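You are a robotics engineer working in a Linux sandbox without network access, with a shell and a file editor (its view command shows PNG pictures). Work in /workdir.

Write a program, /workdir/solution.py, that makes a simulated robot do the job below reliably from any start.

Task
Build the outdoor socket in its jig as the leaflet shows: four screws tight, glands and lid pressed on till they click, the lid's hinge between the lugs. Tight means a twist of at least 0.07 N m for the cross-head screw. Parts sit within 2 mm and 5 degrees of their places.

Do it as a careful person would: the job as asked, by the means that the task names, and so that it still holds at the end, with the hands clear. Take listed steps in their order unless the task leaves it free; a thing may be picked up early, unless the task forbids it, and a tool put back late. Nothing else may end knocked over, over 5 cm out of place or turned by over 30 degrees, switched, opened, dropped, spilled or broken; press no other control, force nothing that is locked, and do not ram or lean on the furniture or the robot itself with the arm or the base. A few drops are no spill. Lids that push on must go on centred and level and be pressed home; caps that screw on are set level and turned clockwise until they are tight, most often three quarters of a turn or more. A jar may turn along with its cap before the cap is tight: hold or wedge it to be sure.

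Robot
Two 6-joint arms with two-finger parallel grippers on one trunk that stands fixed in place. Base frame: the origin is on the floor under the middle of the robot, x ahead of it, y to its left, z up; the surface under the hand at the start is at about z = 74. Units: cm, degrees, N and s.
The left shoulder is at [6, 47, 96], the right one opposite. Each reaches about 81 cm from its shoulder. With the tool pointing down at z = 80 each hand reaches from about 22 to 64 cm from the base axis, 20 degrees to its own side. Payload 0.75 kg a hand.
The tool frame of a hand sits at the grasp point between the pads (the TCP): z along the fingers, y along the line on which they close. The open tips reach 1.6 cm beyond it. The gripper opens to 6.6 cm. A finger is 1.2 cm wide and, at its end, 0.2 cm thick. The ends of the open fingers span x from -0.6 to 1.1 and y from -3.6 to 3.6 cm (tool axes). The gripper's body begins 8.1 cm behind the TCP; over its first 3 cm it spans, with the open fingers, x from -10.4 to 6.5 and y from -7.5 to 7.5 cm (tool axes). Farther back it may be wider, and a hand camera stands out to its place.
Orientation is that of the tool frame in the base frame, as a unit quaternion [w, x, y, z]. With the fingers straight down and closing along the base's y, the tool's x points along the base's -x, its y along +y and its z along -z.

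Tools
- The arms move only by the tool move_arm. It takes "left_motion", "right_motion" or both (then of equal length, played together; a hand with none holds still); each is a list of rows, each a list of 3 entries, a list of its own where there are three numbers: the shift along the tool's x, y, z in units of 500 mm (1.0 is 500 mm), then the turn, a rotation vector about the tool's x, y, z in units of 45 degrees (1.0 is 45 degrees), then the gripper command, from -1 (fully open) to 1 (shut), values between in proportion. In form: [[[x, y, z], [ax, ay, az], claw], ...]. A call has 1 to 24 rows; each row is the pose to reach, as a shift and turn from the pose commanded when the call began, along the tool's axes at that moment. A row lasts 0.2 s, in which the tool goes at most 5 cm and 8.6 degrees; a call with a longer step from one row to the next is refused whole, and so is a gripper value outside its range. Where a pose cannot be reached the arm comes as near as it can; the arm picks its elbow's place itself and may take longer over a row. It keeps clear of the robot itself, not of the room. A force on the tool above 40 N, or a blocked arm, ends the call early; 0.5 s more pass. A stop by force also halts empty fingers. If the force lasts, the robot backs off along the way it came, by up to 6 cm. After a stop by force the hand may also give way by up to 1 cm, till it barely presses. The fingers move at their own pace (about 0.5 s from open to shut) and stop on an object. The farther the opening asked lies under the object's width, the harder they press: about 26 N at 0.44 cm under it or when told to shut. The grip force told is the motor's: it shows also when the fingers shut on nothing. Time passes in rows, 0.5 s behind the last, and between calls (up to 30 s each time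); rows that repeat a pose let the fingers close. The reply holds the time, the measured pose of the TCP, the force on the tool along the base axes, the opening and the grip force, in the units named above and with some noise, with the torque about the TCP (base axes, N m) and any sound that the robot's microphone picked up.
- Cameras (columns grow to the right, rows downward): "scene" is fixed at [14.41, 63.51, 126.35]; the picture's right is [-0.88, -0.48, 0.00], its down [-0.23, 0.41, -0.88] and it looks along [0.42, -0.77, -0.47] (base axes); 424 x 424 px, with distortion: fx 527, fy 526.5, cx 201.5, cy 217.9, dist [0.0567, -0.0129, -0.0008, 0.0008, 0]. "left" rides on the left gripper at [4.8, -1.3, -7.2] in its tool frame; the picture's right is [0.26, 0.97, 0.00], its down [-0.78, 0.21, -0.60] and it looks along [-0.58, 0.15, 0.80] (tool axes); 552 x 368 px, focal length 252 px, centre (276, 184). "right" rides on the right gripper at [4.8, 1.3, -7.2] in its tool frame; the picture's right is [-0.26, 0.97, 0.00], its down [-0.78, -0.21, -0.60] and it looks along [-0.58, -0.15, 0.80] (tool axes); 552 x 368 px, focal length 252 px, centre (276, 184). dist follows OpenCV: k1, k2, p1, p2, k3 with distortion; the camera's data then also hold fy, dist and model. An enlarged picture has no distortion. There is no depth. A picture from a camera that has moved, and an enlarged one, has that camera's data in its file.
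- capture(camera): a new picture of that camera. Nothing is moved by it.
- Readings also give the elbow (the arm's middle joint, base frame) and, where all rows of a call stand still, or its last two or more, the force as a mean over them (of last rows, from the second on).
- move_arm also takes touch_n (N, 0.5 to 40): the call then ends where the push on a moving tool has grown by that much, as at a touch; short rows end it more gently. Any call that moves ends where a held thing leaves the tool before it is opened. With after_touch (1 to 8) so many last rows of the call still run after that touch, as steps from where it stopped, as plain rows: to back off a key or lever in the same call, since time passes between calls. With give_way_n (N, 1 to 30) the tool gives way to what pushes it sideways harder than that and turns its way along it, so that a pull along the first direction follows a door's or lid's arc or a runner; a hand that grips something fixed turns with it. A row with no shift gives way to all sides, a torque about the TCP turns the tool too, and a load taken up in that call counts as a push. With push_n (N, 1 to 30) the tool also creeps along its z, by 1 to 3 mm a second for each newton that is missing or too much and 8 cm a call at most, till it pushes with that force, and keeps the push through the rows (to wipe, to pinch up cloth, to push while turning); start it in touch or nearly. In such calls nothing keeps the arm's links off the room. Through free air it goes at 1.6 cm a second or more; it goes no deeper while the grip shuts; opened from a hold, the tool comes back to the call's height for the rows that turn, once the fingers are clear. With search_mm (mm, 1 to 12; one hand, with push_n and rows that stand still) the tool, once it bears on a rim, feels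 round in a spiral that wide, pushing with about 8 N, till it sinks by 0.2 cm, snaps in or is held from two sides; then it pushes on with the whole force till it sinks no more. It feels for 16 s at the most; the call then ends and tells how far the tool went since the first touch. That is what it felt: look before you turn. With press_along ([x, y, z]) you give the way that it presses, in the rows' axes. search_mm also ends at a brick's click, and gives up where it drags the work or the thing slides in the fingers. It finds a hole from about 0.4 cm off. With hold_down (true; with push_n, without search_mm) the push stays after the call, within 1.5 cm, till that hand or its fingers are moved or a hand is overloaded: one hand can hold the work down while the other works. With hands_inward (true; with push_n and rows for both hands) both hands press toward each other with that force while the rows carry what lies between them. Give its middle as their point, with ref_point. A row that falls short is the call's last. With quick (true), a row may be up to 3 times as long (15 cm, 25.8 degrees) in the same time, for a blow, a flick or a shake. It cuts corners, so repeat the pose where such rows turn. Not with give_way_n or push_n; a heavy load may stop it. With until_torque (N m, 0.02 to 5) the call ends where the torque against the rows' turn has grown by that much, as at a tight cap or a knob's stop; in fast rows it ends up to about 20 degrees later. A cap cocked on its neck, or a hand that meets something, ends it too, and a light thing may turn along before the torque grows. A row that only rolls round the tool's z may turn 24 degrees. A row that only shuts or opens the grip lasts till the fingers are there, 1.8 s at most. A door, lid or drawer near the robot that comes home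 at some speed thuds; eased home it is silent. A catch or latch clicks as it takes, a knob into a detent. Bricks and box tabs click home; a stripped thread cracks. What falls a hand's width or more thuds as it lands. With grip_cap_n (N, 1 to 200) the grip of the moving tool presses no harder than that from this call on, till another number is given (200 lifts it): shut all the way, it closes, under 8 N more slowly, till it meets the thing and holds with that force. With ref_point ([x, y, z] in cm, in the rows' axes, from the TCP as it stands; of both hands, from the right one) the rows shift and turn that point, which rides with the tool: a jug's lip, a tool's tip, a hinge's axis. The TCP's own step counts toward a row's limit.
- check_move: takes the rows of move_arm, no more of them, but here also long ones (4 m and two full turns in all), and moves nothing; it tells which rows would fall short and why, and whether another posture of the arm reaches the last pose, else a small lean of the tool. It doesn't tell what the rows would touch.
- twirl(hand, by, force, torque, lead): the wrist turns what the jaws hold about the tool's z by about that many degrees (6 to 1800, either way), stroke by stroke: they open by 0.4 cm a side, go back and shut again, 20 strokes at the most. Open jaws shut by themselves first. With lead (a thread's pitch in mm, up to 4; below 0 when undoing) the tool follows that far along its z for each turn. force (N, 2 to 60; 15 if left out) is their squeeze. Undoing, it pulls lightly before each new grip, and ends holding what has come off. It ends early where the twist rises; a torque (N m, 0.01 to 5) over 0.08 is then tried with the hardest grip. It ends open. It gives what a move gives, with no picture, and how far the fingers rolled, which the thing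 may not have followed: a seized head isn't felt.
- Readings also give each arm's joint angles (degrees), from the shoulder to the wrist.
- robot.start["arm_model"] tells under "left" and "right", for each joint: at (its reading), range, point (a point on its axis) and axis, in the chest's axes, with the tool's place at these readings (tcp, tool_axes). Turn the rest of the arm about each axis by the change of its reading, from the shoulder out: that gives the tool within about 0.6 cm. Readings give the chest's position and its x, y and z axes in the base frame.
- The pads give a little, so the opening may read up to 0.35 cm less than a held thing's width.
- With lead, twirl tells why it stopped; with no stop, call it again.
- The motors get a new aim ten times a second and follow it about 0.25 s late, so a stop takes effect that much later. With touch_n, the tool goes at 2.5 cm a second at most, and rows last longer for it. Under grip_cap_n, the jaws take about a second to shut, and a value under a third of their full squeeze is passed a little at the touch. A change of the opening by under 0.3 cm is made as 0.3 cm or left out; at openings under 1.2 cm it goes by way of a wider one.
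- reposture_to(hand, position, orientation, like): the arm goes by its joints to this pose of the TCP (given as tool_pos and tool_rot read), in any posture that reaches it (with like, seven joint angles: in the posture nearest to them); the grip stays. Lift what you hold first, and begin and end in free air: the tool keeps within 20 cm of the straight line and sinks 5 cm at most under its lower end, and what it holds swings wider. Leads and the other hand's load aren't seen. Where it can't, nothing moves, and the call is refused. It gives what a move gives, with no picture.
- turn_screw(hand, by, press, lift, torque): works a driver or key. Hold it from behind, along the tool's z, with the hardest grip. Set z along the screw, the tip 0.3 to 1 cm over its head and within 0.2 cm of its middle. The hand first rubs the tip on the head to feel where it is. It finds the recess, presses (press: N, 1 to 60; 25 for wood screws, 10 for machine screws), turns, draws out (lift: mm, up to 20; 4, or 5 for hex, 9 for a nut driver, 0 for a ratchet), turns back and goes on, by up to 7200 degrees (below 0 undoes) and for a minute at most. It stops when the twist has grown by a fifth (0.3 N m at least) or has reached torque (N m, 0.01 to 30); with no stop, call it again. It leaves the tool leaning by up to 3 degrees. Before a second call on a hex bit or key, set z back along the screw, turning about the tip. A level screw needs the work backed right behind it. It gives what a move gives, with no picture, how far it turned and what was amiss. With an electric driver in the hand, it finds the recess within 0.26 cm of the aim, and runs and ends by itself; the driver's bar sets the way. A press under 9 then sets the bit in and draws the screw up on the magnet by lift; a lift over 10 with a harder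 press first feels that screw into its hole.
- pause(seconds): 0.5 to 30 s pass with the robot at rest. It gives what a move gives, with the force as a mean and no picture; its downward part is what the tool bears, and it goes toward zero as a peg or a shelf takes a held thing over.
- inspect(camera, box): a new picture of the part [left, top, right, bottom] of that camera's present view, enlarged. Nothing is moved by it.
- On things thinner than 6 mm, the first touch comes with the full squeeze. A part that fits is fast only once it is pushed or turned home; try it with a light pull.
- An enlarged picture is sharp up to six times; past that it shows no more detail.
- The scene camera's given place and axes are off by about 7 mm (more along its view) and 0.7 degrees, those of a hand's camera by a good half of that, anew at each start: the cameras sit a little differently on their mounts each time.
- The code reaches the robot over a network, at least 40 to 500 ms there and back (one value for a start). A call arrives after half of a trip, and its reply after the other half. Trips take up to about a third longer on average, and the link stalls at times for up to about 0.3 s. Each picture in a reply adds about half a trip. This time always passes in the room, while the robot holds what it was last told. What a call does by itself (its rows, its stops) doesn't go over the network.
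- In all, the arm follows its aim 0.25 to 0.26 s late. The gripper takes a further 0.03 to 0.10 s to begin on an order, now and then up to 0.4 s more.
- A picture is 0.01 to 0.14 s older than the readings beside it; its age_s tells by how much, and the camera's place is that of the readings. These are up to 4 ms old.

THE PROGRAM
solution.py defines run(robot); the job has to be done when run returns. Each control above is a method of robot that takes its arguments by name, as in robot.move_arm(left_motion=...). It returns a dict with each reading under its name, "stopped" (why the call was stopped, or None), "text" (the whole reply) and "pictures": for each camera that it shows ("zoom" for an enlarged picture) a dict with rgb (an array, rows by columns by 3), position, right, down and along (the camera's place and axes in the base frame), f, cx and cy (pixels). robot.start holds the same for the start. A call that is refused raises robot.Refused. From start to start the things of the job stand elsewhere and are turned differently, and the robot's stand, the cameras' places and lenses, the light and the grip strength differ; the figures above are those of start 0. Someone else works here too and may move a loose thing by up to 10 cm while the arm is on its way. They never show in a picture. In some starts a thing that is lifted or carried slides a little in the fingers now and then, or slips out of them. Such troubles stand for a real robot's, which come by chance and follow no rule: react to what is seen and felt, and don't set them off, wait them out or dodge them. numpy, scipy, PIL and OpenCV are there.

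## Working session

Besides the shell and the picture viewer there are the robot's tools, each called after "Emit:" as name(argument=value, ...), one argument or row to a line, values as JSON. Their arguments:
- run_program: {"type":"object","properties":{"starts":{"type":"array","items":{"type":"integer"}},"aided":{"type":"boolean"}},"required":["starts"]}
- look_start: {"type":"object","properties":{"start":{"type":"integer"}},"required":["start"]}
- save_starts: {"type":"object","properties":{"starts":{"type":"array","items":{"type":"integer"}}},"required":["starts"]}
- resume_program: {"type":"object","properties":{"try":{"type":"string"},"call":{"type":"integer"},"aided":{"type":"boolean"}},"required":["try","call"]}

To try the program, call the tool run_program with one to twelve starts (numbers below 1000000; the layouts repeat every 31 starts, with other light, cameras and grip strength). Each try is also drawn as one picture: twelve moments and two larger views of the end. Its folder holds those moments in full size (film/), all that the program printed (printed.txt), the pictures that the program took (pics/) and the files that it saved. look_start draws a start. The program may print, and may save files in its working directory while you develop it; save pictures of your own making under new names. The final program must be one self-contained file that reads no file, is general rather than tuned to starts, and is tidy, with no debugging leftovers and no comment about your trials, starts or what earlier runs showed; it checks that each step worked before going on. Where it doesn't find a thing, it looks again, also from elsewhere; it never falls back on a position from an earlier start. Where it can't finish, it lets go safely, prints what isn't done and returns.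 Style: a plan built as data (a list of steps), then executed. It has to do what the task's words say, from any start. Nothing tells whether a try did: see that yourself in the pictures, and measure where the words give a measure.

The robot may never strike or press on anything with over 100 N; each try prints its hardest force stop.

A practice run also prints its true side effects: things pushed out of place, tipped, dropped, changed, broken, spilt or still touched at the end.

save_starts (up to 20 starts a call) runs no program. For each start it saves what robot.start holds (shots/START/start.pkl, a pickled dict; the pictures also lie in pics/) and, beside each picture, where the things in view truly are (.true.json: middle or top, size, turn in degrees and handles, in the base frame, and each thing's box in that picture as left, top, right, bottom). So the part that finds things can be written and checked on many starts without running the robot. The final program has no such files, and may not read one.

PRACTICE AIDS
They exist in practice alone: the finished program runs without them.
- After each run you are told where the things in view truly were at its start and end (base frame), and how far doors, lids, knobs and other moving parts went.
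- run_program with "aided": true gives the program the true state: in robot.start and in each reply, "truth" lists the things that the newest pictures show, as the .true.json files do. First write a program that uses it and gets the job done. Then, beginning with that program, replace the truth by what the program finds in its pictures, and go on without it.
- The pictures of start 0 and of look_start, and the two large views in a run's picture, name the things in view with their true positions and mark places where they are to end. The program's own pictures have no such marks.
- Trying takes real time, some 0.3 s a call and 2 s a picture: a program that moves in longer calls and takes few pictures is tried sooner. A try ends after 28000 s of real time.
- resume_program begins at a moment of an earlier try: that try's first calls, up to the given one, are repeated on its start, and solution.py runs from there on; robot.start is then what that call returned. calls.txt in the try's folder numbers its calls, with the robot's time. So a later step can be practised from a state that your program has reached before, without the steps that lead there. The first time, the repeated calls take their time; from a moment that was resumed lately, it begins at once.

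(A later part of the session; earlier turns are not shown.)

```bash
cd /workdir && cat src/85_job.py src/88_plan.py src/90_run.py
```

```text
# ---------------------------------------------------------------- the job

SEEKING = np.vstack([[0, 0], ring(0.18, 5)[[0, 2, 4, 1, 3]], ring(0.35, 7)[[0, 3, 6, 2, 5, 1, 4]]])    # strokes across a hole
# Places along the foot of the terminal strip where it may be pushed, each with the direction that it faces.
SHOVES = [(s * np.array(p), s * out) for s in (-1, 1)
          for p, out in (((1.7, 0, 0), X), ((-1.1, 0.8, 0), Y), ((0, 0.8, 0), Y), ((1.1, 0.8, 0), Y))]


class Job(Driving):
    """The steps of the leaflet."""

    errand = at_block = None
    retried = False

    def calibrate_cameras(self):
        for arm in self.arms:
            self.calibrate(arm)

    def survey(self):
        self.search(self.things[:8])

    def fetch(self, part, aside=False):
        """Gets a part into a hand that can seat it, and gives that arm, the grip and the seat.  Or only puts it aside."""
        self.stow_driver()
        arm = self.holder(part)
        self.retried = bool(arm) and not self.retried
        if arm:
            self.travel(arm, arm.lifted)
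            self.regard(arm, 0.3, 4)
            if not self.retried:
                self.put_down(arm)
        for _ in range(14):
            if not self.holder(part):
                self.search([self.carrier(part)])
                self.errand = self.plan(part, aside)
                if not self.errand:
                    self.make_way(part)
                    continue
                if not self.pick(self.errand[0], part, self.errand[1]):
                    continue
            arm, grip, goal, last = self.errand
            if not last:
                self.set_down(arm, grip, goal)
            if last or aside:
                return arm, grip, goal
        raise Trouble('could not get hold of the ' + part.name)

    def make_way(self, part):
        """Puts aside what keeps the hands from a part or its seat, or else rakes the part out to where they reach it."""
        for other in (self.strip, self.gasket, self.insert, self.lid):
            if other is not part and other.T is not None and not other.fixed:
                T, other.T = other.T, None
                helps = self.plan(part)
                other.T = T
                if helps and self.plan(other, True):
                    self.fetch(other, True)
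                    return
        if self.carrier(part) is not part or not self.choices(part, part.grips, part.alike(self.jig.T @ part.seat), True):
            raise Trouble('there is no way to bring the %s to its place' % part.name)
        self.rake(part)
        self.stow_driver()

    def sight_jig(self, arm, tool):
        """Corrects the hand's pose by the jig, from a place near `tool` where the held part hides little of it."""
        def merit(T):
            q = arm.solve(T, goal, spare=1)
            if q is None or self.room(self.balls(arm, q, arm.width), self.placed()) < 1.5:
                return -np.inf
            return min(self.in_view(arm, self.jig, T), 0.6) - 0.006 * arm.apart(q, goal)

        goal = arm.solve(tool, spare=-90)
        views = [pose((x, y, z)) @ tool for x in (-8, -4, -2, 0, 2, 4) for y in (-8, -4, 0, 4, 8) for z in (0, 3)]
        for k, T in enumerate(sorted(views, key=merit, reverse=True)[:4]):
            self.travel(arm, arm.solve(T, goal, spare=-90))
            if self.locate(arm, self.jig, sure=0.6 - 0.04 * k):
                return
            arm.forget()
        raise Trouble('the jig does not show')

    def line_up(self, arm, seat, height, reference, within=0.08, blind=False):
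        """Brings the held part to rest on the axis of its seat, that far from it.  `blind`: the view may be lost there."""
        part, way, place = arm.held, -seat[:3, 2], inv(reference.T) @ seat
        for attempt in range(6):
            self.regard(arm)
            if not self.locate(arm, reference, sure=0.45) and not (blind and arm.doubt()[0] < 0.3):
                arm.forget()
                raise Trouble('the %s does not show' % reference.name)
            T, point = reference.T @ place @ pose(Z * height) @ inv(arm.grip), apply(arm.grip, Z * part.shape.low[2])
            off = arm.off(T, point)
            print('  line up', off.round(2), rotvec(arm.T @ inv(T)).round(1))  # DEV
            if arm.near(T, way, point, within * 1.2 + attempt ** 2 / 100, 0.25) and norm(rotvec(arm.T @ inv(T))) < 1.2 + attempt / 5:
                return T, point
            arm.settle(T, way, point, within * (1 + attempt / 4))
        raise Trouble('the %s cannot be lined up' % part.name)

    def bring(self, part):
        """Fetches a part and holds it before its seat."""
        arm, grip, seat = self.fetch(part)
        tool = seat @ pose(Z * part.lift) @ inv(arm.grip)
        self.sight_jig(arm, tool)
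        self.travel(arm, tool)
        return arm, grip, seat

    def leave(self, arm, grip, seat, away=4.0):
        """Lets go of a part at its seat and backs off."""
        part = self.release(arm, grip.loose)
        part.T, part.fixed = seat, True
        arm.go(pose(seat[:3, 2] * away) @ arm.T, step=0.6, rest=2)
        arm.jaws(OPEN)

    def spot(self, arm, part, reference):
        """Where a part is seen to lie that should be in its seat or near it.  None if it does not show."""
        if not self.locate(arm, reference, sure=0.45):
            return None
        pic = self.snap(arm, apply(part.T, part.shape.points), 1.0)
        prior = spread(0.3, 0.3, 6, 4) if part.period else spread(0.3, 0.02, 4, 4)
        fit = self.match(arm, pic, part, [part.T] * 2, 0.6, prior)
        return arm.T @ arm.camera @ fit.T if fit.score > 0.55 and fit.count > 60 else None

    def sits(self, arm, part, reference, across=0.2, up=0.25, tilt=3.0, seat=None):
        """Looks whether a part lies in its seat, and notes where it is."""
        seat, seen = part.T if seat is None else seat, self.spot(arm, part, reference)
        for arm, q in self.viewpoints(part.middle, 18) if seen is None else ():
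            self.travel(arm, q)
            seen = self.spot(arm, part, self.jig)
            if seen is not None:
                break
        if seen is None:
            raise Trouble('the %s does not show in its place' % part.name)
        off = untwist(inv(seat) @ seen)
        print('  misfit', part.name, off)  # DEV
        part.fixed = norm(off[:2]) < across and abs(off[2]) < up and norm(off[3:]) < tilt
        part.T = seat if part.fixed else seen
        return part.fixed

    def verify(self, arm, part, *limits):
        if not self.sits(arm, part, self.jig, *limits):
            raise Trouble('the %s does not sit right' % part.name)

    def build_in(self, part):
        """From now on the jig is known by the looks of this part too."""
        self.jig.hold(self.jig.holds + [(part, inv(self.jig.T) @ part.T)])

    def press_home(self, arm, way, point, forces):
        """Pushes ever harder till there is a click."""
        T = arm.T
        for force in forces:
            arm.push([way * force * k for k in (0.7, 0.85, 1)], point, T)
            print('   press', force, arm.off(T, point).round(2), arm.force.round(1))  # DEV
            if 'snap' in arm.heard:
                break
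        arm.push([way * force * k for k in (0.6, 0.3, 0)], point, arm.T)
        return 'snap' in arm.heard

    def poke(self, arm, spot):
        """Presses down on a spot under the hand with the shut fingers till there is a click."""
        point = min((TIP + X * x for x in (-0.48, 0.48)), key=lambda p: apply(arm.T, p)[2])
        T = pose(spot - apply(arm.T, point)) @ arm.T
        arm.jaws(0)
        arm.settle(pose(Z * 0.9) @ T, point=point, within=0.15)
        arm.feel(T, -Z, 0.3, point)
        clicked = self.press_home(arm, -Z, point, (10, 15, 20, 25, 30, 34))
        arm.go(pose(Z * 4) @ T, step=0.6, rest=2)
        arm.jaws(OPEN)
        return clicked

    def seat_box(self):
        arm, grip, seat = self.bring(self.box)
        _, point = self.line_up(arm, seat, 5.9, self.jig, 0.1)
        arm.feel(seat @ inv(arm.grip), -Z, 0.4, point, force=5, step=0.4)
        self.leave(arm, grip, seat)
        self.verify(arm, self.box)
        self.build_in(self.box)

    def lay_strip(self):
        """Lets the strip go over its pocket: lower down the fingers have no room to open."""
        arm, grip, seat = self.bring(self.strip)
        self.line_up(arm, seat, 4.0, self.jig, 0.12)
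        self.line_up(arm, seat, grip.drop, self.jig, 0.04, blind=True)
        self.leave(arm, grip, seat, 5.0)
        self.sits(arm, self.strip, self.box, 0.25, 0.2, 4)

    def nudge_strip(self):
        """If the strip has caught on the rim of its pocket, pushes it with the driver's bit till it drops in."""
        def tool(tip, z):
            return pose(apply(seat, np.r_[np.clip(tip[:2], -2.25, 2.25), z]), upright) @ inv(arm.grip)

        strip = self.strip
        if strip.fixed:
            return
        seat = min(strip.alike(self.jig.T @ strip.seat), key=lambda T: norm(rotvec(inv(T) @ strip.T)))
        arm = self.holder(self.driver) or self.take_driver()
        upright = self.stance(arm, seat[:3, 3])
        self.travel(arm, tool(X, 7.5))
        for k in range(16):
            self.regard(arm)
            if self.sits(arm, strip, self.jig, 0.25, 0.2, 4, seat):
                break
            now = inv(seat) @ strip.T
            spot, out = max(SHOVES, key=lambda s: (apply(now, s[0]) - s[0]) @ (s[1] * (1, 1.6, 0) + 0.5 * Z))
            over = max((apply(now, spot) - spot) @ out, 0)
            touch = apply(now, spot + Z) + 0.28 * out
            start, end = touch + 0.3 * out, touch - (over + 0.06 + 0.01 * k) * out
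            print('  shove', spot, 'over %.2f' % over, start.round(2), end.round(2))  # DEV
            tip = arm.grip[:3, 3]
            arm.go(tool(start, 3.2), rest=2)
            arm.settle(tool(start, 2.3), point=tip, within=0.1)
            arm.go(tool(start, 0.75), step=0.3, rest=2)
            print('   down', arm.off(tool(start, 0.75), tip).round(2), arm.force)  # DEV
            arm.go(tool(end, 0.75), step=0.08, rest=2)
            print('   end', arm.off(tool(end, 0.75), tip).round(2), arm.force)  # DEV
            arm.go(tool(start, 0.9), step=0.2)
            arm.go(tool(start, 3.2), step=0.5, rest=2)
        arm.go(tool(X, 3.2))
        arm.go(tool(X, 7.5), rest=2)
        if not strip.fixed:
            raise Trouble('the terminal strip does not drop into its pocket')

    def seat_gland(self, number):
        gland = self.glands[number]
        arm, grip, seat = self.bring(gland)
        _, point = self.line_up(arm, seat, 1.2, self.jig, 0.06)
        T, way, arm.heard = seat @ inv(arm.grip), -seat[:3, 2], ''
        inside = (arm.feel(T, way, 0.3, point, force=4) < 0.6 or
                  arm.wriggle(pose(-way * 0.4) @ T, way, point, SEEKING @ seat[:3, :2].T, 0.2, 3))
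        if not (inside and self.press_home(arm, way, point, (10, 14, 18, 22, 26))):
            arm.go(seat @ pose(Z * gland.lift) @ inv(arm.grip), step=0.4)
            raise Trouble('the %s did not click' % gland.name)
        self.leave(arm, grip, seat, gland.lift)

    def seat_gasket(self):
        arm, grip, seat = self.bring(self.gasket)
        self.line_up(arm, seat, 1.3, self.jig, 0.12)
        self.line_up(arm, seat, grip.drop, self.jig, 0.06)
        self.leave(arm, grip, seat)
        self.verify(arm, self.gasket)
        self.build_in(self.gasket)

    def seat_insert(self):
        arm, grip, seat = self.bring(self.insert)
        self.line_up(arm, seat, 3.5, self.jig, 0.2)
        _, point = self.line_up(arm, seat, 1.0, self.jig, 0.05)
        arm.feel(seat @ inv(arm.grip), -Z, 0.3, point, force=4)
        self.leave(arm, grip, seat)
        self.verify(arm, self.insert)
        self.build_in(self.insert)

    def seat_screw(self, number):
        screw = self.screws[number]
        arm, grip, seat = self.bring(screw)
        for k in range(8):
            T, point = self.line_up(arm, pose(np.r_[0.35 * SEEKING[max(k - 2, 0)], 0]) @ seat, 1.5, self.jig, 0.04)
            if arm.feel(pose(-Z * 1.5) @ T, -Z, 0.0, point, force=2.0, step=0.25) < 0.38:
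                break
            arm.go(pose(Z * 0.3) @ T, step=0.4)
        else:
            raise Trouble('%s does not go into its hole' % screw.name)
        self.leave(arm, grip, seat)
        self.verify(arm, screw, 0.25, 0.3, 20)

    def drive(self, number):
        """Runs a screw in till the driver's clutch clicks."""
        screw = self.screws[number]
        arm = self.holder(self.driver) or self.take_driver()
        hole = apply(self.jig.T, screw.seat[:3, 3])
        head = self.stance(arm, hole)
        self.travel(arm, pose(Z * 2) @ head @ inv(arm.grip))
        if self.locate(arm, self.jig, sure=0.45) and self.locate(arm, screw, 0.2):
            head[:2, 3] += np.clip(screw.T[:3, 3] - hole, -0.08, 0.08)[:2]
        _, tip = self.line_up(arm, head, 0.6, self.jig, 0.15)
        T = head @ inv(arm.grip)
        for _ in range(4):
            arm.settle(pose(-Z * 0.1) @ T, point=tip, within=0.08, depth=0.15)
            arm.feel(T, -Z, 1.0, tip, force=1.5)
            if arm.near(T, Z, tip, 0.2, 1.0):
                break
        arm.heard, forces = '', np.linspace(2, 12, 5)
        for _ in range(8):
            arm.push([-Z * force for force in forces], tip, pose(Z * arm.off(T, tip)[2]) @ T, rest=10)
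            forces = [12]
            if 'click' in arm.heard:
                break
        sunk = arm.near(pose(-Z * 0.8) @ T, Z, tip, 0.3, 0.25)
        print('   drive', arm.off(T, tip), arm.force)  # DEV
        arm.push([-Z * 6, -Z * 2], tip)
        unwound = arm.T @ arm.grip @ turned(Z * 3) @ inv(arm.grip)
        arm.go(unwound, step=0.3, rest=2)
        arm.go(pose(Z * 1.8) @ unwound, step=0.25, rest=2)
        if 'click' not in arm.heard or not sunk:
            raise Trouble('%s did not run in tight' % screw.name)
        screw.T = pose(hole - Z * 0.43)

    def stow_driver(self):
        arm = self.holder(self.driver)
        if not arm:
            return
        arm.shift, arm.tilt = self.at_block
        self.bore.T = self.block.T
        mouth = self.stance(arm, self.bore.T[:3, 3], -Z * BORE_DEPTH, yaw_of(self.block.T) + np.arange(-15, 16, 3))
        self.travel(arm, pose(Z * 2.5) @ mouth @ inv(arm.grip))
        if not self.locate(arm, self.bore, 1.2):
            raise Trouble('the hole in the tool block does not show')
        above, tip = self.line_up(arm, pose(self.bore.T[:3, 3], mouth), 0.8, self.bore, 0.12)
        if arm.feel(pose(-Z * (0.8 + BORE_DEPTH)) @ above, -Z, 0.8, tip, force=3.5, step=0.4) > 1:
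            arm.go(above, step=0.5)
            raise Trouble('the driver does not go into the tool block')
        arm.push([np.zeros(3)])
        self.release(arm, OPEN)
        self.driver.T = pose(self.bore.T[:3, 3] - Z * BORE_DEPTH, levelled(self.driver.T))
        self.driver.hold([(self.block, inv(self.driver.T) @ self.block.T)])
        arm.go(arm.T @ pose(-Z * 7), rest=2)

    def seat_lid(self):
        arm, grip, seat = self.bring(self.lid)
        self.line_up(arm, seat, 1.8, self.jig, 0.15)
        _, point = self.line_up(arm, seat, 0.9, self.jig, 0.05)
        T, arm.heard = seat @ inv(arm.grip), ''
        if arm.feel(T, -Z, 0.2, point, force=4) > 0.38 and not arm.wriggle(T, -Z, point, SEEKING @ seat[:3, :2].T, 0.35, 3):
            arm.go(pose(Z * self.lid.lift) @ T, step=0.4)
            raise Trouble('the lid does not go on')
        self.leave(arm, grip, seat)
        if 'snap' not in arm.heard and not self.poke(arm, apply(seat, Z * 0.95)):
            self.lid.fixed = False
            raise Trouble('the lid did not click')
        self.verify(arm, self.lid, 0.25, 0.4, 9)

    def clear_hands(self):
        for arm in self.arms:
            self.park(arm)

    def give_up(self):
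        """Puts down what the hands hold and takes them clear."""
        for arm in self.arms:
            with contextlib.suppress(Trouble, self.robot.Refused):
                if arm.held is self.driver:
                    self.stow_driver()
                elif arm.held:
                    self.put_down(arm)
                self.park(arm)


# ---------------------------------------------------------------- the plan

PLAN = [
    ('see how the cameras sit', Job.calibrate_cameras),
    ('find the jig, the parts and the driver', Job.survey),
    ('set the box into the jig', Job.seat_box),
    ('lay the terminal strip into the box', Job.lay_strip),
    ('get the terminal strip into its pocket', Job.nudge_strip),
    ('press in the right gland', Job.seat_gland, 0),
    ('press in the left gland', Job.seat_gland, 1),
    ('lay the gasket on the box', Job.seat_gasket),
    ('set the insert on the gasket', Job.seat_insert),
    *[('stand screw %d in its hole' % (k + 1), Job.seat_screw, k) for k in range(4)],
    *[('drive screw %d tight' % (k + 1), Job.drive, k) for k in (0, 3, 1, 2)],
    ('put the driver back', Job.stow_driver),
    ('press the lid on', Job.seat_lid),
    ('take the hands clear', Job.clear_hands),
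]


def attempt(job, task, step, arguments):
    """Does a step, and again if it goes wrong.  Tells whether it worked in the end."""
    for _ in range(4):
        try:
            step(job, *arguments)
            return True
        except (Trouble, job.robot.Refused) as trouble:
            print('Trying to %s: %s' % (task, trouble))
    return False


def run(robot):
    job = Job(robot)
    for number, (task, step, *arguments) in enumerate(PLAN):
        if not attempt(job, task, step, arguments):
            job.give_up()
            print('Not done: ' + '; '.join(left[0] for left in PLAN[number:]))
            return
    print('The socket is built.')
```

```bash
cd /workdir && sed -n 270,334p src/60_cell.py; sed -n 1,45p src/70_eyes.py
```

```text
    def paths(self, arm, goal, margin):
        """Paths of joint angles to a posture: those with room to spare, and after them the least narrow ones."""
        narrow, limit = [], 0.5
        for route in self.routes(arm, goal):
            if any(q is None for q in route):
                continue
            path = [arm.q]
            for q in route:
                path += self.leg(path[-1], q)
            lack = self.crowding(arm, path, margin, limit)
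            if lack == 0:
                yield path
            elif lack < limit:
                narrow, limit = [path] + narrow, lack
        yield from narrow

    def exits(self, arm, q):
        """Postures a short straight way off this one, first those that have most room on the way."""
        T, obstacles, found = arm.tool(q), self.placed(), []
        for way in [-T[:3, 2], *unit(np.array([w for w in itertools.product((0, -1, 1), (0, -1, 1), (1, 0)) if any(w)]))]:
            stops = [arm.solve(pose(way * d) @ T, q) for d in (0.6, 1.2, 2.5, 4)]
            if all(p is not None and np.abs(p - q).max() < 45 for p in stops):
                gaps = [min(self.room(self.balls(arm, p, arm.width), obstacles), 2.5) for p in stops]
                found.append((np.dot(gaps, (4, 2, 1, 1)) + 0.3 * way[2], stops[-1]))
        return [p for _, p in sorted(found, key=lambda f: -f[0])] or [q]

    def routes(self, arm, goal):
        """Ways to a posture, the plainest first: each is a list of postures to pass."""
        def raised(q, reach):
            T = arm.tool(q)
            inward = unit((arm.shoulder - T[:3, 3]) * (1, 1, 0))
            return arm.solve(pose((Z * draw.uniform(0, 1) + inward * draw.uniform(0, 0.7)) * reach) @ T, q)

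        yield [goal]
        ends, draw = [self.exits(arm, q) for q in (arm.q, goal)], np.random.default_rng(0)
        yield [ends[0][0], ends[1][0], goal]
        for k in range(400):
            first, last = (exits[min(draw.geometric(0.5), len(exits)) - 1] for exits in ends)
            middle = [raised(q, min(4 + k / 3, 22)) for q in (first, last)]
            if k > 50 and k % 2:
                via = (first + last) / 2 + draw.normal(size=6) * (15, 15, 15, 35, 25, 35) - (0, 18, 0, 0, 0, 0)
                middle.insert(1, np.clip(via, JOINT_LOW + 5, JOINT_HIGH - 5))
            yield [first, *middle, last, goal]

    def travel(self, arm, T, margin=2.0):
        """Takes the hand to a pose or a posture through free air."""
        goal = arm.solve(T) if np.ndim(T) == 2 else T
        if goal is None:
            raise Trouble('the %s arm does not reach where it should' % arm.side)
        other = self.other(arm)
        if norm(other.T[:3, 3] - arm.tool(goal)[:3, 3]) < 32 and not other.held:
            self.park(other)
        for path in itertools.islice(self.paths(arm, goal, margin), 9):
            if arm.allowed(path[:0:-len(path) // 20 - 1][::-1]):
                stopped = arm.follow(path[1:2] + path[2:-3:2] + path[max(len(path) - 3, 2):], rest=2)
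                if stopped:
                    raise Trouble('the %s arm was stopped on its way: %s' % (arm.side, stopped))
                return
        raise Trouble('there is no free way for the %s arm' % arm.side)

    def park(self, arm):
        T = pose((28, -30 * arm.sign, 106), pointing(20 * arm.sign, 5))
        if norm(arm.off(T)) > 4:
            self.travel(arm, T)

# ---------------------------------------------------------------- looking

# Where a hand goes to look over the bench: side, TCP, heading and lean.
LOOKOUTS = [('right', (33, -12, 105), 0, 0), ('right', (36, -27, 106), 0, 0), ('left', (33, 12, 105), 0, 0),
            ('left', (38, 25, 104), 0, 0), ('right', (42, -8, 103), 10, 8), ('left', (46, 12, 103), -10, 8),
            ('right', (26, -14, 106), 0, -10), ('left', (25, 20, 106), 0, -10), ('left', (34, 4, 102), -30, 10),
            ('right', (34, -4, 102), 35, 10), ('right', (32, -24, 105), -25, 5), ('left', (34, 26, 104), 25, 5)]
STARES = [(23, True), (35, True), (10, True), (0, False), (15, False), (30, False)]    # the hand's lean, and its being flipped
CONTRASTS = {'white': ('slate', 'brown', 'blue'), 'blue': ('slate', 'brown', 'white', 'steel'), 'dark': ('white',), 'brown': ()}
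SURE = 0.62      # share of its outline that a thing must show


def colour_masks(rgb, table):
    """Which pixels are blue, white, dark or brown beside the table's wood."""
    c = np.log(rgb + 8)
    c -= np.median(c[table], 0)
    cool, light, green = c[..., 2] - c[..., 0], c[..., 1], c[..., 2] - c[..., 1]
    blue = (cool > 1.0) & (green > 0.55)
    return {'blue': blue, 'white': (cool > 0.22) & (light > -0.55) & ~blue,
            'dark': (cool > 0) & (light < -0.55) & ~blue,
            'brown': (light < -0.5) & (c[..., 0] - light > 0.03) & (cool < 0.45)}


class Eyes(Bench):
    """Finds the things in the pictures of the hands' cameras."""

    def calibrate(self, arm):
        """Finds how the camera sits on the hand from the fingers' outline, against the brightest that was behind it."""
        data = dict(self.robot.start['pictures'][arm.side])
        for k, (_, position, heading, lean) in enumerate(look for look in LOOKOUTS if look[0] == arm.side):
            self.travel(arm, pose(position, pointing(heading, lean)))
            data['rgb'] = np.maximum(data['rgb'], self.snap(arm).rgb)
            fit = refine(Picture(data), make_fingers(OPEN), inv(arm.camera), prior=spread(0.6, 1.0, 0.6, 0.6),
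                         widths=(14, 10, 7, 4, 2, 1, 0.8), spacing=2)
            print('  calib', arm.side, fit.score, untwist(inv(arm.camera) @ inv(fit.T)))  # DEV
            if fit.score > 0.95 - 0.04 * k and norm(rotvec(fit.T @ arm.camera)) < 2:
                arm.camera = inv(fit.T)
                return
        raise Trouble('the %s fingers do not show clearly' % arm.side)

    def snap(self, arm, points=None, margin=0.5):
        """A new picture, enlarged on these points."""
        box = np.r_[0, 0, arm.lens.size]
        if points is not None:
```

```bash
cd /workdir && cat dev/t_err.py dev/t_err2.py; cat dev/tail.py; cat dev/full.py; cat dev/lib.py
```

```text
import sys; sys.path.insert(0,'/workdir/dev')
from lib import *
from t_plan import J
D=[]
for d in sorted(glob.glob('/workdir/runs/05[1-9]*')):
    run=d.split('/')[-1]; s=int(run.split('start')[1])
    try: L=log(run); b=bench(run)
    except Exception as e: continue
    if len(L)<60: continue
    jig=flat(*J[s%31],PLATE)
    for side in ('left','right'):
        arm=getattr(b,side); rows=[]; last=None
        for p,e in sorted(L.items()):
            if e['side']==side and e['name']=='jig' and e['score']>0.6 and len(e['guesses'])==1:
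                if last is not None and Arm.apart(last,e['q'])<8: continue
                n=int([l for l in open(d+'/dev.txt') if ' p%d] '%p in l][0].split(' n')[1].split()[0]) if any(' p%d] '%p in l for l in open(d+'/dev.txt')) else 0
                if n<450: continue
                last=e['q']; true=jig@inv(e['T'])@inv(e['camera']); R,pts,axes=arm.links(e['q'])
                err=np.r_[true[:3,3]-R[:3,3],rotvec(true[:3,:3]@R[:3,:3].T)]
                Jm=np.r_[np.radians(np.cross(axes,R[:3,3]-pts)).T,axes.T]
                # gravity torques (arbitrary masses)
                com=[(pts[1]+pts[2])/2,(pts[2]+pts[3])/2,pts[3]+R[:3,2]*10-R[:3,0]*0]; m=[1.5,1.2,1.2]; first=[1,2,5]
                tau=np.array([sum(mm*axes[j]@np.cross(c-pts[j],-Z) for c,mm,f in zip(com,m,first) if j<=f) for j in range(6)])
                rows.append(dict(p=p,q=e['q'],err=err,J=Jm,tau=tau,R=R,drv=any(o[0]=='electric driver' and norm(o[1][:3,3])<25 for o in e['others'])))
        if rows: D.append((run,side,rows))
pickle.dump(D,open('/tmp/err.pkl','wb'))
for run,side,rows in D:
    if run in('058_start15','058_start24') :
        print(run,side)
        for r in rows: print('  ',r['p'],r['q'].round(0),r['err'].round(1),np.linalg.solve(r['J'],r['err']).round(1),r['tau'].round(0)[[1,2,3,4]],'D'*r['drv'])
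print(len(D),sum(len(r) for _,_,r in D))
import sys; sys.path.insert(0,'/workdir/dev')
from lib import *
D=[d for d in pickle.load(open('/tmp/err.pkl','rb')) if len(d[2])>=8]
print(len(D))
def fit(extra_local,glob_feats,show=False):
    rowsA=[];y=[];W=[];nl=6+extra_local; ng=len(glob_feats(D[0][2][0])) 
    N=len(D)*nl+ng
    for k,(run,side,rows) in enumerate(D):
        for r in rows:
            A=np.zeros((6,N)); A[:,k*nl:k*nl+6]=r['J']
            if extra_local>=3: A[:3,k*nl+6:k*nl+9]=np.eye(3)
            if extra_local>=9:
                A[:3,k*nl+9:k*nl+12]=r['R'][:3,:3]; A[3:,k*nl+12:k*nl+15]=r['R'][:3,:3]
            if ng: A[:,len(D)*nl:]=np.array(glob_feats(r)).T
            rowsA.append(A); y.append(r['err'])
    A=np.array(rowsA); y=np.array(y); sd=np.array([.05,.05,.05,.2,.2,.2]); w=np.ones(len(y))
    pr=np.r_[np.tile(np.r_[np.full(6,1/1.5),np.full(3,1/.15),np.full(3,1/.05),np.full(3,1/.3)][:nl],len(D)),np.full(ng,1e-2)]
    for it in range(5):
        M=(A/sd[None,:,None]*w[:,None,None]).reshape(-1,N); v=(y/sd*w[:,None]).ravel()
        x=np.linalg.solve(M.T@M+np.diag(pr**2),M.T@v); res=y-A@x; w=1/np.sqrt(1+np.mean((res/sd)**2,1)/2)
    print('local',nl,'global',x[len(D)*nl:].round(3),'\n   med|res|*1.48',(np.median(np.abs(res),0)*1.48).round(3),'95%',np.percentile(np.abs(res),95,axis=0).round(2))
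    L=x[:len(D)*nl].reshape(len(D),nl); print('   mean',L.mean(0).round(2),'\n   sd  ',L.std(0).round(2))
    if show:
        for (run,side,_),l in zip(D,L): print(run,side,l.round(2))
    return res
none=lambda r:[]
comp=lambda r:[r['J'][:,j]*r['tau'][j]/s for j,s in ((1,100),(2,50),(3,10),(4,10))]
back=lambda r:comp(r)+[r['J'][:,j]*np.tanh(r['tau'][j]/2) for j in (3,4)]
fit(0,none); fit(3,none); fit(3,comp); fit(3,back); fit(9,back,True)

# ================================================================ DEV
import pickle, base64, zlib
np.set_printoptions(suppress=True, linewidth=200, precision=2)
import builtins
_out = open('dev.txt', 'w')
def print(*a, **k):
    builtins.print(*a, **k, file=_out, flush=True)
    if str(a[0]).startswith(('TROUBLE', 'ALL DONE', 'CRASH')): builtins.print(*a)
class Counted:
    def __init__(s, robot, n=0):
        s._r, s.n, s.pics, s.truth, s.clock = robot, n, 0, None, 0
        s.start = robot.start
    def __getattr__(s, k):
        f = getattr(s._r, k)
        if k == 'Refused': return f
        def g(**a):
            s.n += 1
            r = f(**a)
            if k == 'inspect': s.pics += 1
            s.truth = r.get('truth', s.truth); s.clock = r.get('clock', s.clock)
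            if k == 'check_move' and 'short' in r['text']: print('  [%d] CHECK' % s.n, r['text'][:400])
            if 'out of reach' in r['text']: print('  [%d] SHORT' % s.n, [l for l in r['text'].split('\n') if 'out of reach' in l])
            if r.get('stopped'): print('  [%d] STOPPED' % s.n, r['stopped'])
            for l in r['text'].split('\n'):
                if any(w in l.lower() for w in ('sound', 'snap', 'click', 'thud', 'crack', 'heard', 'microphone')): print('  [%d] ' % s.n, l[:200])
            return r
        return g
LOG = []
_match = Eyes.match
def _m(self, arm, pic, thing, guesses, reach, prior):
    fit = _match(self, arm, pic, thing, guesses, reach, prior)
    if pic.f > arm.lens.f * 1.001 or len(guesses) < 4:
        W = arm.T @ arm.camera @ fit.T; g = min(guesses, key=lambda g: norm(rotvec(inv(g) @ W)))
        print('  [%d p%d] %s sees %s %.2f n%d reach %.1f d' % (self.robot.n, self.robot.pics, arm.side[0], thing.name, fit.score, fit.count, reach), (W - g)[:3, 3], rotvec(W @ inv(g)).round(1))
        names = {id(t.shape): t.name for t in self.things}
        LOG.append(dict(n=self.robot.n, p=self.robot.pics, side=arm.side, name=thing.name, holds=[(h.name, T) for h, T in thing.holds], T=fit.T, score=fit.score, guesses=guesses, reach=reach, prior=prior,
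                        others=[(names.get(id(s), round(arm.width, 2)), T) for s, T in self.around(arm, thing, guesses[0])],
                        cam=arm.T @ arm.camera, camera=arm.camera, q=arm.q, truth=self.robot.truth, shift=arm.shift.copy(), tilt=arm.tilt))
    return fit
Eyes.match = _m
def traced(cls, name, show):
    f = getattr(cls, name)
    def g(self, *a, **k):
        r = f(self, *a, **k); print('[%d] %s' % (self.robot.n, name), show(self, r, *a, **k)); return r
    setattr(cls, name, g)
traced(Driving, 'clearing', lambda s, r, a, p: (p.T[:3, 3], r))
traced(Hands, 'plan', lambda s, r, p, *a: r and (p.name, a, r[0].side, r[1].lean, apply(r[1].T, TIP), 'F' if r[1].flipped else 'n', r[2][:2, 3], round(yaw_of(r[2])), (r[2] @ r[1].T)[:3, 2], r[3]))
traced(Hands, 'pick', lambda s, r, arm, p, g: (r, arm.width, None if not r else untwist(g.T @ arm.grip)))
traced(Arm, 'jaws', lambda s, r, o, *a: (o, s.width))
traced(Arm, 'settle', lambda s, r, T, *a, **k: (s.off(T), rotvec(s.T @ inv(T))))
SET = []
_follow = Arm.follow
def _f(self, path, learn=0.6, rest=1, **o):
    sag, q0 = self.sag.copy(), self.q
    r = _follow(self, path, learn, rest, **o)
    if learn != 0.6: SET.append(dict(n=self.robot.n, side=self.side, path=path[-5:], q0=q0, q=self.q, sag=sag, way=self.way, off=self.off(self.tool(path[-1])), held=self.held and self.held.name))
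    return r
Arm.follow = _f
def dump(b):
    idx = lambda t: None if t is None else b.things.index(t)
    return dict(n=b.robot.n, pics=b.robot.pics, start={k: v for k, v in b.robot.start.items()},
                arms=[{k: (idx(v) if k == 'held' else v) for k, v in a.__dict__.items() if k not in ('robot', 'lens')} for a in b.arms],
                things=[dict({k: v for k, v in t.__dict__.items() if k in ('T', 'fixed', 'height', 'done', 'fallen', 'last_seen')}, holds=[(idx(h), T) for h, T in t.holds]) for t in b.things],
                extra=getattr(b, 'extra', None), at_block=getattr(b, 'at_block', None))
def mark(b, name):
    d = dump(b); st = d['start'] = {k: v for k, v in d['start'].items() if k != 'truth'}
    st['pictures'] = {k: {kk: (vv[:1, :1] * 0 if kk == 'rgb' else vv) for kk, vv in v.items()} for k, v in st['pictures'].items()}
    pickle.dump(d, open('at_%s.pkl' % name, 'wb')); print('MARK', name, 'call', b.robot.n, 'clock', b.robot.clock)
def begin(cls, robot, state):
    if state is None:
        b = cls(Counted(robot)); b.extra = None; return b
    d = pickle.loads(zlib.decompress(base64.b64decode(state)))
    r = Counted(robot, d['n']); r.start = d['start']
    for v in r.start['pictures'].values(): v['rgb'] = np.zeros((368, 552, 3), np.uint8)
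    b = cls(r); b.extra = d['extra']; b.at_block = d.get('at_block')
    for a, s in zip(b.arms, d['arms']):
        a.__dict__.update(s); a.held = None if s['held'] is None else b.things[s['held']]
    for t, s in zip(b.things, d['things']):
        t.__dict__.update(s); t.hold([(b.things[i], T) for i, T in s['holds']])
    return b
def tru(b, name):
    for t in b.robot.truth or []:
        if name in t['name']: print('  TRUTH', t['name'], t['centre'], 'yaw', wrap(t.get('yaw', 0) + 90), 'tilt', t.get('tilt'))
def run(robot):
    b = begin(Job, robot, STATE)
    try: experiment(b)
    except Trouble as e: print('TROUBLE', e)
    except Exception:
        import traceback; print('CRASH', traceback.format_exc()[-700:])
    finally:
        pickle.dump(LOG, open('log.pkl', 'wb')); pickle.dump(SET, open('set.pkl', 'wb')); mark(b, 'end'); print(('.' * 99 + '\n') * 0, end='')
def again(f, *a, n=3):
    for k in range(n):
        try: return f(*a)
        except Slipped as e: print('SLIP', e)
    raise Trouble('slips')
def near_truth(b, name, p):
    c=[t for t in b.robot.truth or [] if name in t['name']]
    if c:
        t=min(c,key=lambda x:norm(np.subtract(x['centre'][:2],p[:2]))); print('  TRUTH', t['name'], t.get('pivot',t['centre']), 'yaw', t.get('yaw',t.get('now')), 'tilt', t.get('tilt'), t.get('foot_top_z','')); return t
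def experiment(b):
    import time,traceback
    for k,(task,step,*args) in enumerate(PLAN):
        if k<(b.extra or 0): continue
        b.extra=k; mark(b,'s%d'%k); print('STEP',k,task); t0=time.process_time()
        for attempt in range(4):
            try: step(b,*args); break
            except (Trouble,b.robot.Refused) as e: print('TROUBLE in',k,task,':',e)
        else: return
        print('CPU %.0f'%(time.process_time()-t0))
    print('ALL DONE')
import glob,sys
sys.path.insert(0,'/workdir/dev')
from u import save,mont,load,truth
import pickle,json,time
import os
for _f in sorted(glob.glob('/workdir/src/*.py')):
    if os.path.basename(_f)<os.environ.get('UPTO','89'): exec(compile(open(_f).read(),_f,'exec'))
np.set_printoptions(suppress=True,linewidth=200,precision=3)
def picfile(run,i):
    f=glob.glob(f'/workdir/runs/{run:03d}_*/pics/{i:03d}_*.png')[0]
    d=json.load(open(f[:-3]+'json')); d['rgb']=cv2.imread(f)[...,::-1].copy(); return Picture(d)
def draw(pic,items,k=2,crop=True,gain=1.0):
    im=cv2.resize(np.clip(pic.rgb*float(gain),0,255).astype(np.uint8),None,fx=k,fy=k,interpolation=cv2.INTER_CUBIC); us=[]
    for i,(sh,T) in enumerate(items):
        o=Outline(pic,sh,T,[x for j,x in enumerate(items) if j!=i],3.0)
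        if not len(o.P): continue
        u,n,off,w=o.search(pic,T,3); g=(w*np.exp(-.5*(off/1.)**2)).max(1)
        if i==0: us=u
        for p,q,sg in zip(u,g,o.signed):
            c=((0,255,0) if sg else (0,255,255)) if q>.3 else ((255,0,0) if sg else (255,0,255))
            x,y=np.round((p+.5)*k-.5).astype(int); im[max(y,0):y+2,max(x,0):x+2]=c
    if crop and len(us):
        a=np.maximum((us.min(0)-15)*k,0).astype(int); b=((us.max(0)+15)*k).astype(int); im=im[a[1]:b[1],a[0]:b[0]]
    return im
def tune(make,par,free,obs,iters=6,widths=(3,1.5,1),step=0.01,verbose=True,prior=None):
    "obs: list of [pic,T,others]; refines poses and the shape's parameters together"
    for it in range(iters):
        wd=widths[min(it*len(widths)//iters,len(widths)-1)]
        sh=make(**par); H=np.eye(len(free))/0.3**2; b=np.zeros(len(free))
        shp=[make(**{**par,k:par[k]+step}) for k in free]; sc=[]
        from scipy.spatial import cKDTree
        for ob in obs:
            pic=ob[0]; f=refine(pic,sh,ob[1],ob[2],widths=(wd,),prior=prior); ob[1]=T=f.T; sc.append(f.score)
            o=Outline(pic,sh,T,ob[2],2.0); u,n,off,w=o.search(pic,T,int(2.5*wd+2))
            near=w*np.exp(-.5*(off/wd)**2); tot=near.sum(1); r=(near*off).sum(1)/np.maximum(tot,1e-9); W=tot/(tot+.25)
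            J=o.slopes(pic,T,np.zeros(3)); K=[]
            for s2 in shp:
                o2=Outline(pic,s2,T,ob[2],2.0); u2,n2=o2.project(pic,T)
                dd,ii=cKDTree(np.c_[u2,n2*6]).query(np.c_[u,n*6])
                K.append(np.where(dd<2.5,np.sum((u2[ii]-u)*unit(n+n2[ii]),1)/step,0))
            K=np.array(K).T; A=(J.T*W)@J+(np.eye(6)*1e-3 if prior is None else prior); B=(J.T*W)@K; Ai=inv(A)
            H+=(K.T*W)@K-B.T@Ai@B; b+=(K.T*W)@r-B.T@Ai@((J.T*W)@r)
        d=np.linalg.solve(H,b)
        for k,x in zip(free,d): par[k]+=float(np.clip(x,-.15,.15))
    if verbose: print({k:round(v,3) for k,v in par.items()},'\n sd',np.sqrt(np.diag(inv(H))),'\n scores',np.round(sc,2))
    return par
def rectify(pic,T,o,a,b,ra,rb,ppc=40,gain=1.,grid=1.):
    "plane o+a*s+b*t in the frame T (camera frame); s to the right, t upward"
    s=np.arange(ra[0],ra[1],1/ppc); t=np.arange(rb[1],rb[0],-1/ppc); S,Tt=np.meshgrid(s,t)
    u=pic.pixels(apply(T,np.array(o)+S[...,None]*np.array(a)+Tt[...,None]*np.array(b))).astype(np.float32)
    im=np.clip(cv2.remap(pic.rgb,u[...,0],u[...,1],cv2.INTER_CUBIC)*float(gain),0,255).astype(np.uint8)
    for x in np.arange(np.ceil(ra[0]/grid)*grid,ra[1],grid):
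        i=int(round((x-ra[0])*ppc)); im[::4,min(i,im.shape[1]-1)]=(255,0,0) if abs(x)<1e-6 else (0,255,0); cv2.putText(im,f'{x:g}',(i+1,10),0,.35,(255,255,0))
    for y in np.arange(np.ceil(rb[0]/grid)*grid,rb[1],grid):
        j=int(round((rb[1]-y)*ppc)); im[min(j,im.shape[0]-1),::4]=(255,0,0) if abs(y)<1e-6 else (0,255,0); cv2.putText(im,f'{y:g}',(0,j-1),0,.35,(255,255,0))
    return im
def rundir(run): return sorted(glob.glob(f'/workdir/runs/{run}*'),key=len)[0]
def zoom(run,p):
    f=[f for f in sorted(glob.glob(rundir(run)+'/pics/*_zoom.png'),key=lambda f:int(f.split('/')[-1].split('_')[0])) if '/000_' not in f]
    n=pickle.load(open(rundir(run)+'/at_end.pkl','rb')).get('pics') or max(log(run))
    f=f[len(f)-n+p-1]
    d=json.load(open(f[:-3]+'json')); d['rgb']=cv2.imread(f)[...,::-1].copy(); return Picture(d)
SH={'jig':'JIG','stand':'STAND','electric driver':'DRIVER','box':'BOX','insert':'INSERT','lid':'LID','gasket':'GASKET','terminal strip':'STRIP','right gland':'GLAND','left gland':'GLAND','tool block':'BLOCK','gasket rest':'REST'}
def shape_of(n): return make_fingers(n) if not isinstance(n,str) else SCREW if 'screw' in n else globals()[SH[n]]
def log(run): return {e['p']:e for e in pickle.load(open(rundir(run)+'/log.pkl','rb'))}
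def ob(run,p):
    e=log(run)[p]; return [zoom(run,p),e['T'],[(shape_of(n),T) for n,T in e['others']]]
class Rb: pass
def bench(run,markname='end',cls=None):
    d=pickle.load(open(rundir(run)+'/at_%s.pkl'%markname,'rb')); r=Rb(); r.start=d['start']; r.n=0
    for v in r.start['pictures'].values(): v['rgb']=np.zeros((368,552,3),np.uint8)
    b=(cls or Job)(r)
    for a,s in zip(b.arms,d['arms']):
        a.__dict__.update(s); a.held=None if s['held'] is None else b.things[s['held']]
    for t,s in zip(b.things,d['things']):
        t.__dict__.update(s); t.hold([(b.things[i],T) for i,T in s['holds']])
    return b
def stand_at(b,e):
    arm=getattr(b,e['side']); arm.shift,arm.tilt,arm.q,arm.camera=e['shift'].copy(),e['tilt'],e['q'],e['camera']
    T=e['cam']@inv(e['camera']); arm.reading=pose(T[:3,3]-arm.shift,arm.tilt.T@T[:3,:3]); return arm

def look_of(e):
    sh=shape_of(e['name']); H=e.get('holds',[])
    return Shape(sh.solids+[s.moved(T) for n,T in H for s in shape_of(n).solids],sh.marks+[s.moved(T) for n,T in H for s in shape_of(n).marks])
def why(b,part,poses,seated,arms=None,show=25):
    rows=[]
    for arm in arms or b.arms:
      for T in poses:
        for g in part.grips:
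            drop,lift,op=(g.drop,part.lift,g.loose) if seated else (0,3.,g.opening)
            q=arm.solve(T@pose(Z*drop)@g.T,np.array([0,0,0,0,60,0]),spare=2)
            if q is None: continue
            ab=arm.solve(T@pose(Z*lift)@g.T,q,spare=2)
            B=b.balls(arm,q,op,False); gaps={t.name:round(float(b.room(B,[t],False)),2) for t in b.placed(part)}; gaps['table']=round(float(b.room(B,[],False)),2)
            k=min(gaps,key=gaps.get)
            if gaps[k]>=gaps['table']: k='table/back'
            rows.append((min(gaps.values()),arm.side[0],g.lean,'F' if g.flipped else 'n',(T@g.T)[:3,2].round(2),(T@g.T)[:3,1].round(2),k,q.round(0),None if ab is None else round(np.abs(ab-q).max())))
    for r in sorted(rows,key=lambda r:-r[0])[:show]: print(*r)
```

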